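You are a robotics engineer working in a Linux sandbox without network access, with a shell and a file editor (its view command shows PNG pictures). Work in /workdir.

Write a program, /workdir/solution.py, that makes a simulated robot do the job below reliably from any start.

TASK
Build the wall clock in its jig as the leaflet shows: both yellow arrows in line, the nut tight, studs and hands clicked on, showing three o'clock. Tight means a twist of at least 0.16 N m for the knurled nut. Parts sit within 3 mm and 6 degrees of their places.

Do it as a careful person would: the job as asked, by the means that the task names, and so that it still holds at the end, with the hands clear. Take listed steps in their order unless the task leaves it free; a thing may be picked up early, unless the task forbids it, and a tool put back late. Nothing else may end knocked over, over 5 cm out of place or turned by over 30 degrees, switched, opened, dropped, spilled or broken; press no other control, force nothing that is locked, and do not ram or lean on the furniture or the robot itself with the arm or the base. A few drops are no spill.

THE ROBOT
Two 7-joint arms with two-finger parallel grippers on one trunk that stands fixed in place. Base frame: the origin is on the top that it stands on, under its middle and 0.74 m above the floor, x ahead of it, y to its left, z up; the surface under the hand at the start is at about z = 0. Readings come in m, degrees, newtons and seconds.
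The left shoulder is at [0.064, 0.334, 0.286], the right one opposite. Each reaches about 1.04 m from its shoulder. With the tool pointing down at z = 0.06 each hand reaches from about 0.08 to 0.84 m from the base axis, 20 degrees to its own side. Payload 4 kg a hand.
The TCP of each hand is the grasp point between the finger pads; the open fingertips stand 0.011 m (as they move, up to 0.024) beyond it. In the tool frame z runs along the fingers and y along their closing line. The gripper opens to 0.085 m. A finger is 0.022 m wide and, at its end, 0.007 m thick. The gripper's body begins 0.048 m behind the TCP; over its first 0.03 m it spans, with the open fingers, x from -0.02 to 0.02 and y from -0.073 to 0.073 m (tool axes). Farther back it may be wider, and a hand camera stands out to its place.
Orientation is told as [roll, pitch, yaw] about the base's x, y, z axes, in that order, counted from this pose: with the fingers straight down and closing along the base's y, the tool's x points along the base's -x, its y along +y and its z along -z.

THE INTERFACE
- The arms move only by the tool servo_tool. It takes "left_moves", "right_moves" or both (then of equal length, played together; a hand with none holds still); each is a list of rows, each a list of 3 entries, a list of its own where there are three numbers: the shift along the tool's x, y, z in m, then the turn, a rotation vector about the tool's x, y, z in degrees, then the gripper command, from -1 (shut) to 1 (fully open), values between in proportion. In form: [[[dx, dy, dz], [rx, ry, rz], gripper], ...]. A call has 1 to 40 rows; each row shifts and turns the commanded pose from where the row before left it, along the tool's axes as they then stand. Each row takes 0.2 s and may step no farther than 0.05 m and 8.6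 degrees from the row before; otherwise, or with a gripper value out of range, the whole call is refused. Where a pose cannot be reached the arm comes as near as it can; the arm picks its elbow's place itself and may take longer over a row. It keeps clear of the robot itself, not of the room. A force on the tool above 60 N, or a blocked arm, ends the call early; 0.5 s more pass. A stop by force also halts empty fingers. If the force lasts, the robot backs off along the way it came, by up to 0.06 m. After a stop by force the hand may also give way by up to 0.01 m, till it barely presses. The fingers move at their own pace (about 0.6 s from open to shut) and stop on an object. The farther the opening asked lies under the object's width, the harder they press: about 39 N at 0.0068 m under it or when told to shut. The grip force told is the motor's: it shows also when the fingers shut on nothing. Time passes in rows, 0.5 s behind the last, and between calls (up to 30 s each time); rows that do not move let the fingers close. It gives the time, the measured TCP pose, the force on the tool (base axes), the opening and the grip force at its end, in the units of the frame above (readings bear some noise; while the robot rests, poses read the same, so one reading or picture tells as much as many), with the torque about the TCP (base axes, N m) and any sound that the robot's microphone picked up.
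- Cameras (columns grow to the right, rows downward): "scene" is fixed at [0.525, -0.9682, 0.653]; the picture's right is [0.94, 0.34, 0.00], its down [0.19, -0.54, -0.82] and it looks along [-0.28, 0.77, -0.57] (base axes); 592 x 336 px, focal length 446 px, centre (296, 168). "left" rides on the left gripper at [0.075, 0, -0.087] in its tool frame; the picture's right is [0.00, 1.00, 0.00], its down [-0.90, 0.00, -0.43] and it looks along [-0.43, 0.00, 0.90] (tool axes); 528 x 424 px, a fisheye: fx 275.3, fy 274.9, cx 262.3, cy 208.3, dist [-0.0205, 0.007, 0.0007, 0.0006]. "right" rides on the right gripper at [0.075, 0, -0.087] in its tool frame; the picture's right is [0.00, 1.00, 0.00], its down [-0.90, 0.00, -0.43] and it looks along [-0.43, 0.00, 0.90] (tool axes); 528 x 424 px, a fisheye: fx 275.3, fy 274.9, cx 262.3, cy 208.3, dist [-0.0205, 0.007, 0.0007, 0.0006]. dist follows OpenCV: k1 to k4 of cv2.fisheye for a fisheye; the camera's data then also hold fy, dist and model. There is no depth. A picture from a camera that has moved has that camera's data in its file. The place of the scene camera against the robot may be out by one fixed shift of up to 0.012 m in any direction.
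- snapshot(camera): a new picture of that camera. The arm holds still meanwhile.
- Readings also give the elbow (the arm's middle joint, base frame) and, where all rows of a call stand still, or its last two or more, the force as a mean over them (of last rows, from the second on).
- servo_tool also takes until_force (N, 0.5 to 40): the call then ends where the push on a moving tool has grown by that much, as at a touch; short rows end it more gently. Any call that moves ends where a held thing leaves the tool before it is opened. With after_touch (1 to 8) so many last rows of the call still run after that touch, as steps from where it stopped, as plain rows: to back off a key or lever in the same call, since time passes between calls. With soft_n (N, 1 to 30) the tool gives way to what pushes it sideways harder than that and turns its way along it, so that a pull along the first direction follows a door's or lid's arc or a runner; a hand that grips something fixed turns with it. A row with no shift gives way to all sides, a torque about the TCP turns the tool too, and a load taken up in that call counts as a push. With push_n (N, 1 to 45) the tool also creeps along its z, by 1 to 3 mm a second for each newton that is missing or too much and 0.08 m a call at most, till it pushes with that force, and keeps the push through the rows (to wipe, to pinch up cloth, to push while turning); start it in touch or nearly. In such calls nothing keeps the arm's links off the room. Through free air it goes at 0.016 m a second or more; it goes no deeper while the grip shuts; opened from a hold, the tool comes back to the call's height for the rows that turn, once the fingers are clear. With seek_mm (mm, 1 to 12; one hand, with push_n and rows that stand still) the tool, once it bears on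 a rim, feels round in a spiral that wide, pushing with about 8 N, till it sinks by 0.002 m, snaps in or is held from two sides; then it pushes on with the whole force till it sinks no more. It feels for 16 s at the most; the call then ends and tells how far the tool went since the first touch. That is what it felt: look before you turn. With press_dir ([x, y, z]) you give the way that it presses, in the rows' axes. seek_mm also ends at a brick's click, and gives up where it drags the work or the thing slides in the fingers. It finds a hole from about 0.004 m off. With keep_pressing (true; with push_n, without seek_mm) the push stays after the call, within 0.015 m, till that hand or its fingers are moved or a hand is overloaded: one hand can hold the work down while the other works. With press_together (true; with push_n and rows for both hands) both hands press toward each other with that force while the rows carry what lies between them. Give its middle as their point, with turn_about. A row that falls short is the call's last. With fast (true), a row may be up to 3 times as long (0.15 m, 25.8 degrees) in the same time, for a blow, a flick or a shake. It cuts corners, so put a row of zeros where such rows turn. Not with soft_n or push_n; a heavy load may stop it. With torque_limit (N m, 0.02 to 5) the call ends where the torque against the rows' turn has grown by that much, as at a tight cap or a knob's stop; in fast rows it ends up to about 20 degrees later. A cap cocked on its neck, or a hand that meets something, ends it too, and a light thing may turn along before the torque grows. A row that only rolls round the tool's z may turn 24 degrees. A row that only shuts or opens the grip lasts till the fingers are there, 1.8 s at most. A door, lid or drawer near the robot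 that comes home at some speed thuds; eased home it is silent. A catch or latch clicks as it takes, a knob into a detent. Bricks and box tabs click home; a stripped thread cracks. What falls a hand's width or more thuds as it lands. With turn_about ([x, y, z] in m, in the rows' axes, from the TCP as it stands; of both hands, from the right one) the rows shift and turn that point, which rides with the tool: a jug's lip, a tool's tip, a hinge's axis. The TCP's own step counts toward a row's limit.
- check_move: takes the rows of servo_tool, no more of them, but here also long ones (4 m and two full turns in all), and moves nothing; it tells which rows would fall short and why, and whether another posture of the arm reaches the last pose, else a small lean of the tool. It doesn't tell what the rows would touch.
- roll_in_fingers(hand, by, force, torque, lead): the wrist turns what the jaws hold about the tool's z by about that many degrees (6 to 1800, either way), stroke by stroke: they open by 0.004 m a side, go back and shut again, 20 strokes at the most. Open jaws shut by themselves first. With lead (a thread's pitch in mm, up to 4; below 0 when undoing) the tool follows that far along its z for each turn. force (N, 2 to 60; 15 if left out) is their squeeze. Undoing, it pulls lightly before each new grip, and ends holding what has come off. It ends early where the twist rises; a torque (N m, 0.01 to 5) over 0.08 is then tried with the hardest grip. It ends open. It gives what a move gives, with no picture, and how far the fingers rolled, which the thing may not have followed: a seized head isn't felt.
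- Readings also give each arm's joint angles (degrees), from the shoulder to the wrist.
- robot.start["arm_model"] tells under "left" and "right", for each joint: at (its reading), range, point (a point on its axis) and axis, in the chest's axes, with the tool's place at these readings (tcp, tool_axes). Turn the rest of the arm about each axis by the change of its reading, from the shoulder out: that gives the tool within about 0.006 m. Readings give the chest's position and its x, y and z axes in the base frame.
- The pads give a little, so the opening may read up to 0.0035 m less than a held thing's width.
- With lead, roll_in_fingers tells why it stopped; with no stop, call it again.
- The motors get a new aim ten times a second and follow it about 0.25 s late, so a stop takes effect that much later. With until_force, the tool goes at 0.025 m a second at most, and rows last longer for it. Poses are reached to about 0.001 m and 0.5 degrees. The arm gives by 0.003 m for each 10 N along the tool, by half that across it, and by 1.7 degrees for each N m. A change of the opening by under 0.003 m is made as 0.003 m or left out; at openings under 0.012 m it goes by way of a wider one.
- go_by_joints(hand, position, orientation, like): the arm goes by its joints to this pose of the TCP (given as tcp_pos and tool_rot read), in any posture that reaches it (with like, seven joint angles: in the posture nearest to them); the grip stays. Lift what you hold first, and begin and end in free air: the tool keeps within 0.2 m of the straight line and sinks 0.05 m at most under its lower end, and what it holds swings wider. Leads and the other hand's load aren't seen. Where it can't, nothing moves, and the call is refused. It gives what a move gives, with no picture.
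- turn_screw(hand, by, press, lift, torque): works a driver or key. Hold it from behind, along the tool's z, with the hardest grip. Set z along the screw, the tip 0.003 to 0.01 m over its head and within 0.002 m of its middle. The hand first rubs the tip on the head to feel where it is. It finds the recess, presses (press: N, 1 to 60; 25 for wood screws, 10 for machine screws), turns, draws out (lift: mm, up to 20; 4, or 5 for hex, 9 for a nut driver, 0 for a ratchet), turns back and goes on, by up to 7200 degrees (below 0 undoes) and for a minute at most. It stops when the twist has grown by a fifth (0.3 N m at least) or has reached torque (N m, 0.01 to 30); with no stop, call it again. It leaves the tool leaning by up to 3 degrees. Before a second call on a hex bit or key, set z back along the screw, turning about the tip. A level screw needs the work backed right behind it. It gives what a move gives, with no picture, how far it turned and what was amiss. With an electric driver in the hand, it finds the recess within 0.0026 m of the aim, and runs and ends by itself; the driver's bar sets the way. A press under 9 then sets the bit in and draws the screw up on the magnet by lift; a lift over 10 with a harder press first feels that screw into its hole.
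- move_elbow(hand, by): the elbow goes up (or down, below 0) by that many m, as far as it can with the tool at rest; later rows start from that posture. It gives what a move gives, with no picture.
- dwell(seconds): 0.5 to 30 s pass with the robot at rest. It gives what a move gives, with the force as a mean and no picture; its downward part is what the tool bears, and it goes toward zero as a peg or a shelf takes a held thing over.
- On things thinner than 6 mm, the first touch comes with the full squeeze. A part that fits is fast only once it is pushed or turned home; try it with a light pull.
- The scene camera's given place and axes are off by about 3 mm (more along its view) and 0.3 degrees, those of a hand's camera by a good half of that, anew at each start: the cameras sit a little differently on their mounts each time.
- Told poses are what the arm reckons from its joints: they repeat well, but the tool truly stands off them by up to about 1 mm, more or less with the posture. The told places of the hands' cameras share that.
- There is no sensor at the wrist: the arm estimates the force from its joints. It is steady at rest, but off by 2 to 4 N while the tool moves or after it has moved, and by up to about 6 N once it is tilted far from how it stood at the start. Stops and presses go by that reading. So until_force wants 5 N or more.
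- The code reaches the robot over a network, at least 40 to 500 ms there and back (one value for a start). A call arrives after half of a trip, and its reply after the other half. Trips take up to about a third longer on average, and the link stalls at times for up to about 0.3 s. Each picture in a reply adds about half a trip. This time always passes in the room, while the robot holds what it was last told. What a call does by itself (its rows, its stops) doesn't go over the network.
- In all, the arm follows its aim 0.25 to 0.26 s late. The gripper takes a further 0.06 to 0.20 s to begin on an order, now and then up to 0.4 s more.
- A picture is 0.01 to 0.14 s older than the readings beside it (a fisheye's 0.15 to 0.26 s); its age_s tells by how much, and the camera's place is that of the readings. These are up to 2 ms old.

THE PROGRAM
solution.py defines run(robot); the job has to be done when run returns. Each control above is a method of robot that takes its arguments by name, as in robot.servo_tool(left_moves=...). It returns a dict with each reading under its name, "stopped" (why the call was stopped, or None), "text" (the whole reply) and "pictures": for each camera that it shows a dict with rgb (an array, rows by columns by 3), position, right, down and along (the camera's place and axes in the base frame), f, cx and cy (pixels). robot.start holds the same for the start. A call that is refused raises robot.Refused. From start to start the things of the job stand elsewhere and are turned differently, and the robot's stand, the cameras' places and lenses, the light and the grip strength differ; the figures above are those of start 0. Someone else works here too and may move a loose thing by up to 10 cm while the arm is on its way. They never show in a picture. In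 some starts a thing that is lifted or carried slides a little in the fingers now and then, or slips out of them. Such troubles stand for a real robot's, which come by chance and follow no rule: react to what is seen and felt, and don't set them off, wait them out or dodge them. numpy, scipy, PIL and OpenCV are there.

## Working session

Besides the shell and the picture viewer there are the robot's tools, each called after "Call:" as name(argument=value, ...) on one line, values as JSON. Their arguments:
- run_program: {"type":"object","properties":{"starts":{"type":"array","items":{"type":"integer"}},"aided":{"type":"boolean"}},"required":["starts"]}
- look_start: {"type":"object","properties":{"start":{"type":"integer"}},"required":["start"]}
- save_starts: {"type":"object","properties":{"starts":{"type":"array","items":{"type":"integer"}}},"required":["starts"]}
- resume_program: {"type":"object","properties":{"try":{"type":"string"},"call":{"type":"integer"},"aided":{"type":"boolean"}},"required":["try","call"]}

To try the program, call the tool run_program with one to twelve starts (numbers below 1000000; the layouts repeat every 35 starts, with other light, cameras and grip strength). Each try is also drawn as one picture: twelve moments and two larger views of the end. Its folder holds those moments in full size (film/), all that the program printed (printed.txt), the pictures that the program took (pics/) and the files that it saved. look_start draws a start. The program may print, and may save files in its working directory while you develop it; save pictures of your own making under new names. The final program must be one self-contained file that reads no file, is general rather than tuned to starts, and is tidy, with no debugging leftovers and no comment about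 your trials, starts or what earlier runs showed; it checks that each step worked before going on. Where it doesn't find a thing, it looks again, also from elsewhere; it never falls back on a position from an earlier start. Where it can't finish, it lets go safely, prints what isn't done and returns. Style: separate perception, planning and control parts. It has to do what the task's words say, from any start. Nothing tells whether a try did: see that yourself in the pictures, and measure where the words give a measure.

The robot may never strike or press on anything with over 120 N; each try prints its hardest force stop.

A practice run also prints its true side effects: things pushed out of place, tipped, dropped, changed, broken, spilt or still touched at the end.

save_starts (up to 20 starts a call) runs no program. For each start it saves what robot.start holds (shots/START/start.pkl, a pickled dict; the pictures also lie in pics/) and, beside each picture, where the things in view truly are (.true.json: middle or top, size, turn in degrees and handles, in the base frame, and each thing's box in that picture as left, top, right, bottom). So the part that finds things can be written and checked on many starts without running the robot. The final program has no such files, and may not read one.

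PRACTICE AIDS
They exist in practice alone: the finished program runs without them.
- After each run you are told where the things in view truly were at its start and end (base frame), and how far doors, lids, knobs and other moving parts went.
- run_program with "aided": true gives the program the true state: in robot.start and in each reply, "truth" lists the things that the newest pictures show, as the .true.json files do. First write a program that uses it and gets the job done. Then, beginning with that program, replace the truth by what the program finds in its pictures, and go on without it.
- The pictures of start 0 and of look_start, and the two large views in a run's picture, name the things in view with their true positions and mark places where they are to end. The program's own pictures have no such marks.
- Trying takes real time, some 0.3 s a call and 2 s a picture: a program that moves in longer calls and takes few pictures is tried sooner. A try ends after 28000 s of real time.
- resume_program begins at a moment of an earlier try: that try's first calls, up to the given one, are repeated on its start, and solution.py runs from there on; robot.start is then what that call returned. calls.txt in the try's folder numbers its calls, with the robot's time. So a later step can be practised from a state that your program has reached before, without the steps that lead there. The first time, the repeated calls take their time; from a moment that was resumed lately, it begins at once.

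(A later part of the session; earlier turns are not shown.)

View /workdir/runs/049_start400/film.png

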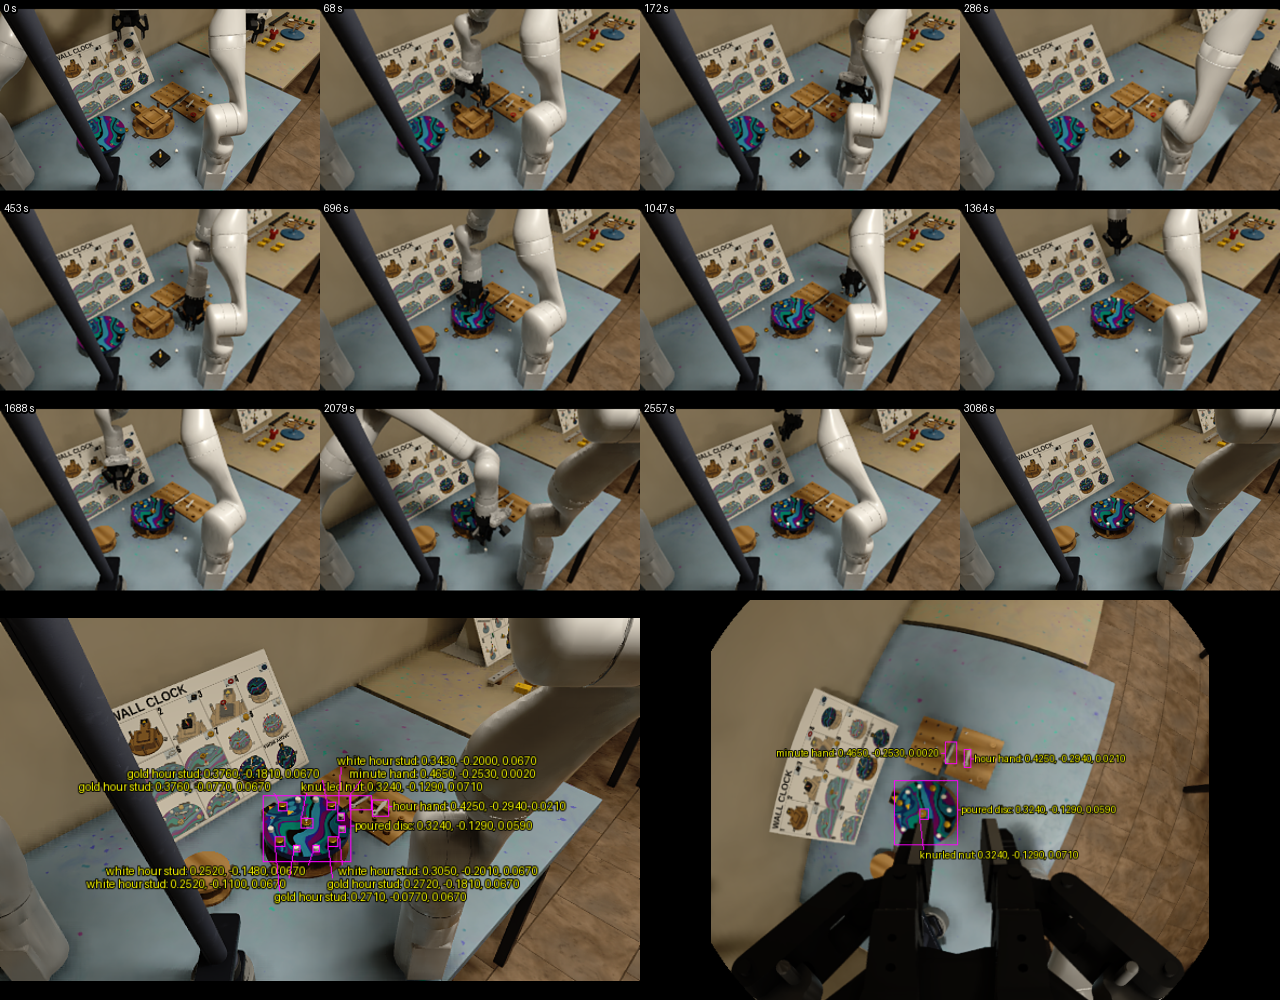

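View /workdir/runs/049_start427/film.png

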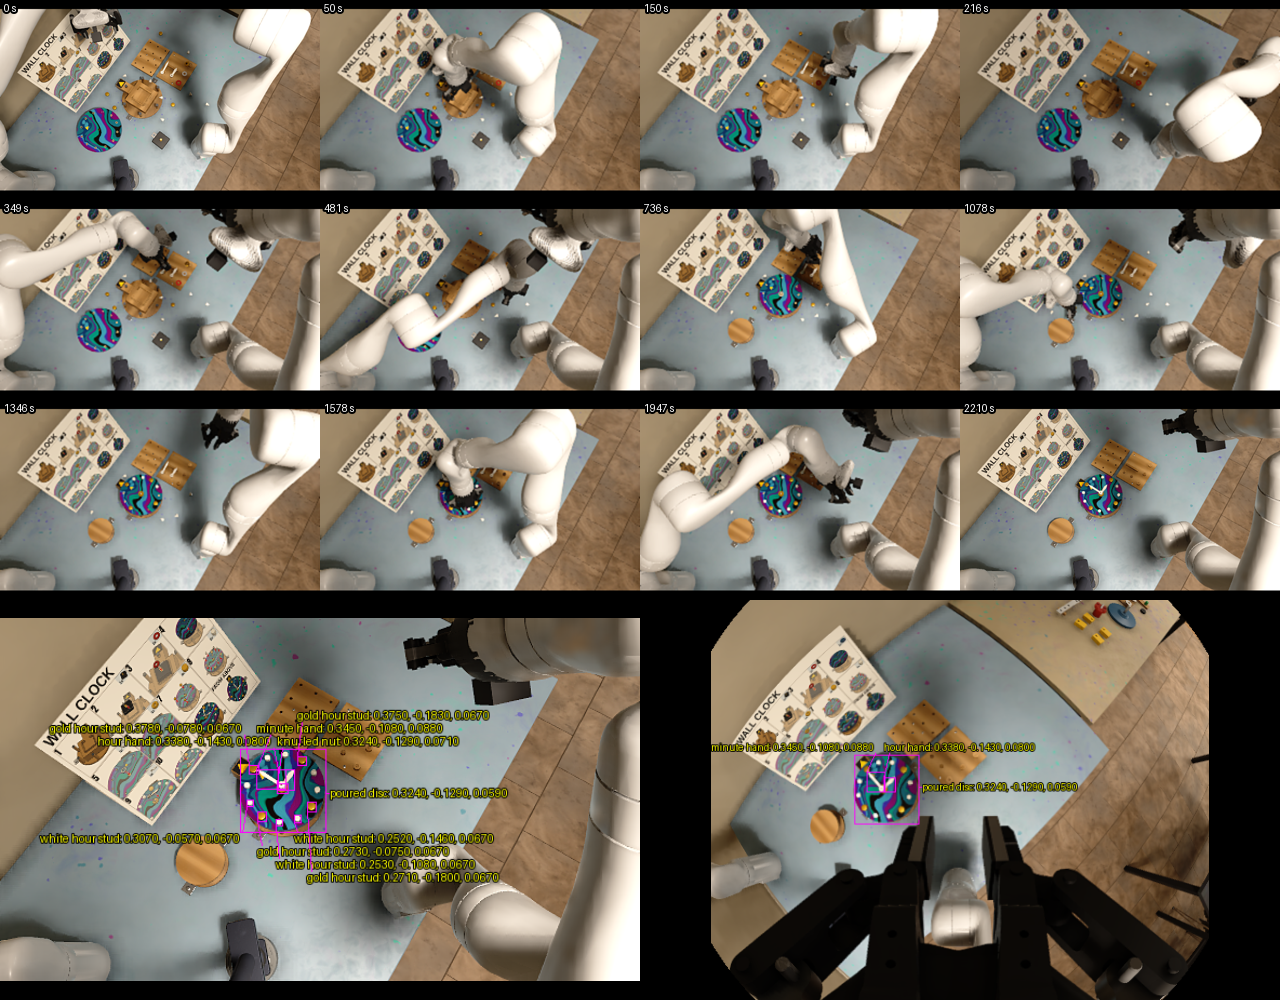

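```bash
cd /workdir; for s in 403 406 409 412 415 418 421 424 427 430 433; do echo "== $s"; cat runs/049_start$s/printed.txt; cmp -s solution.py runs/049_start$s/solution.py || echo DIFFERENT; done; ls runs/049_start427/film
```

```text
== 403
Setback: the gold stud isn't where it was.
Setback: the fingers missed the hour hand.
The clock is built.
== 406
Setback: the white stud isn't where it was.
Setback: the gold stud isn't where it was.
Setback: the right arm didn't get through: stopped (right hand): the held thing left the tool; the commanded pose is now the measured one.
Setback: the fingers missed the minute hand.
Setback: the fingers missed the minute hand.
The clock is built.
== 409
Setback: the disc doesn't sit right yet.
Setback: the white stud isn't where it was.
Setback: the white stud isn't where it was.
The clock is built.
== 412
Setback: the fingers missed the white stud.
Setback: the fingers missed the hour hand.
The clock is built.
== 415
Setback: the movement isn't where it was.
Setback: the stud at 8 doesn't show on its seat.
The clock is built.
== 418
Setback: the white stud isn't where it was.
Setback: the disc doesn't sit right yet.
Setback: the white stud isn't where it was.
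Setback: there is no free way for the right arm.
Setback: there is no free way for the right arm.
Setback: there is no free way for the left arm.
Setback: there is no free way for the left arm.
Setback: there is no free way for the left arm.
Setback: the fingers missed the minute hand.
The clock is built.
== 421
Setback: the white stud isn't where it was.
Setback: the white stud isn't where it was.
Setback: the fingers missed the white stud.
Setback: the white stud isn't where it was.
The clock is built.
== 424
Setback: the left arm didn't get through: stopped (left hand): the held thing left the tool; the commanded pose is now the measured one.
The clock is built.
== 427
The clock is built.
== 430
Setback: the right arm didn't get through: stopped in row 2 (right hand): the held thing left the tool; the commanded pose is now the measured one.
Setback: the fingers missed the minute hand.
The clock is built.
== 433
The clock is built.
00_0s.png
01_50s.png
02_150s.png
03_216s.png
04_349s.png
05_481s.png
06_736s.png
07_1078s.png
08_1346s.png
09_1578s.png
10_1947s.png
11_2210s.png
```

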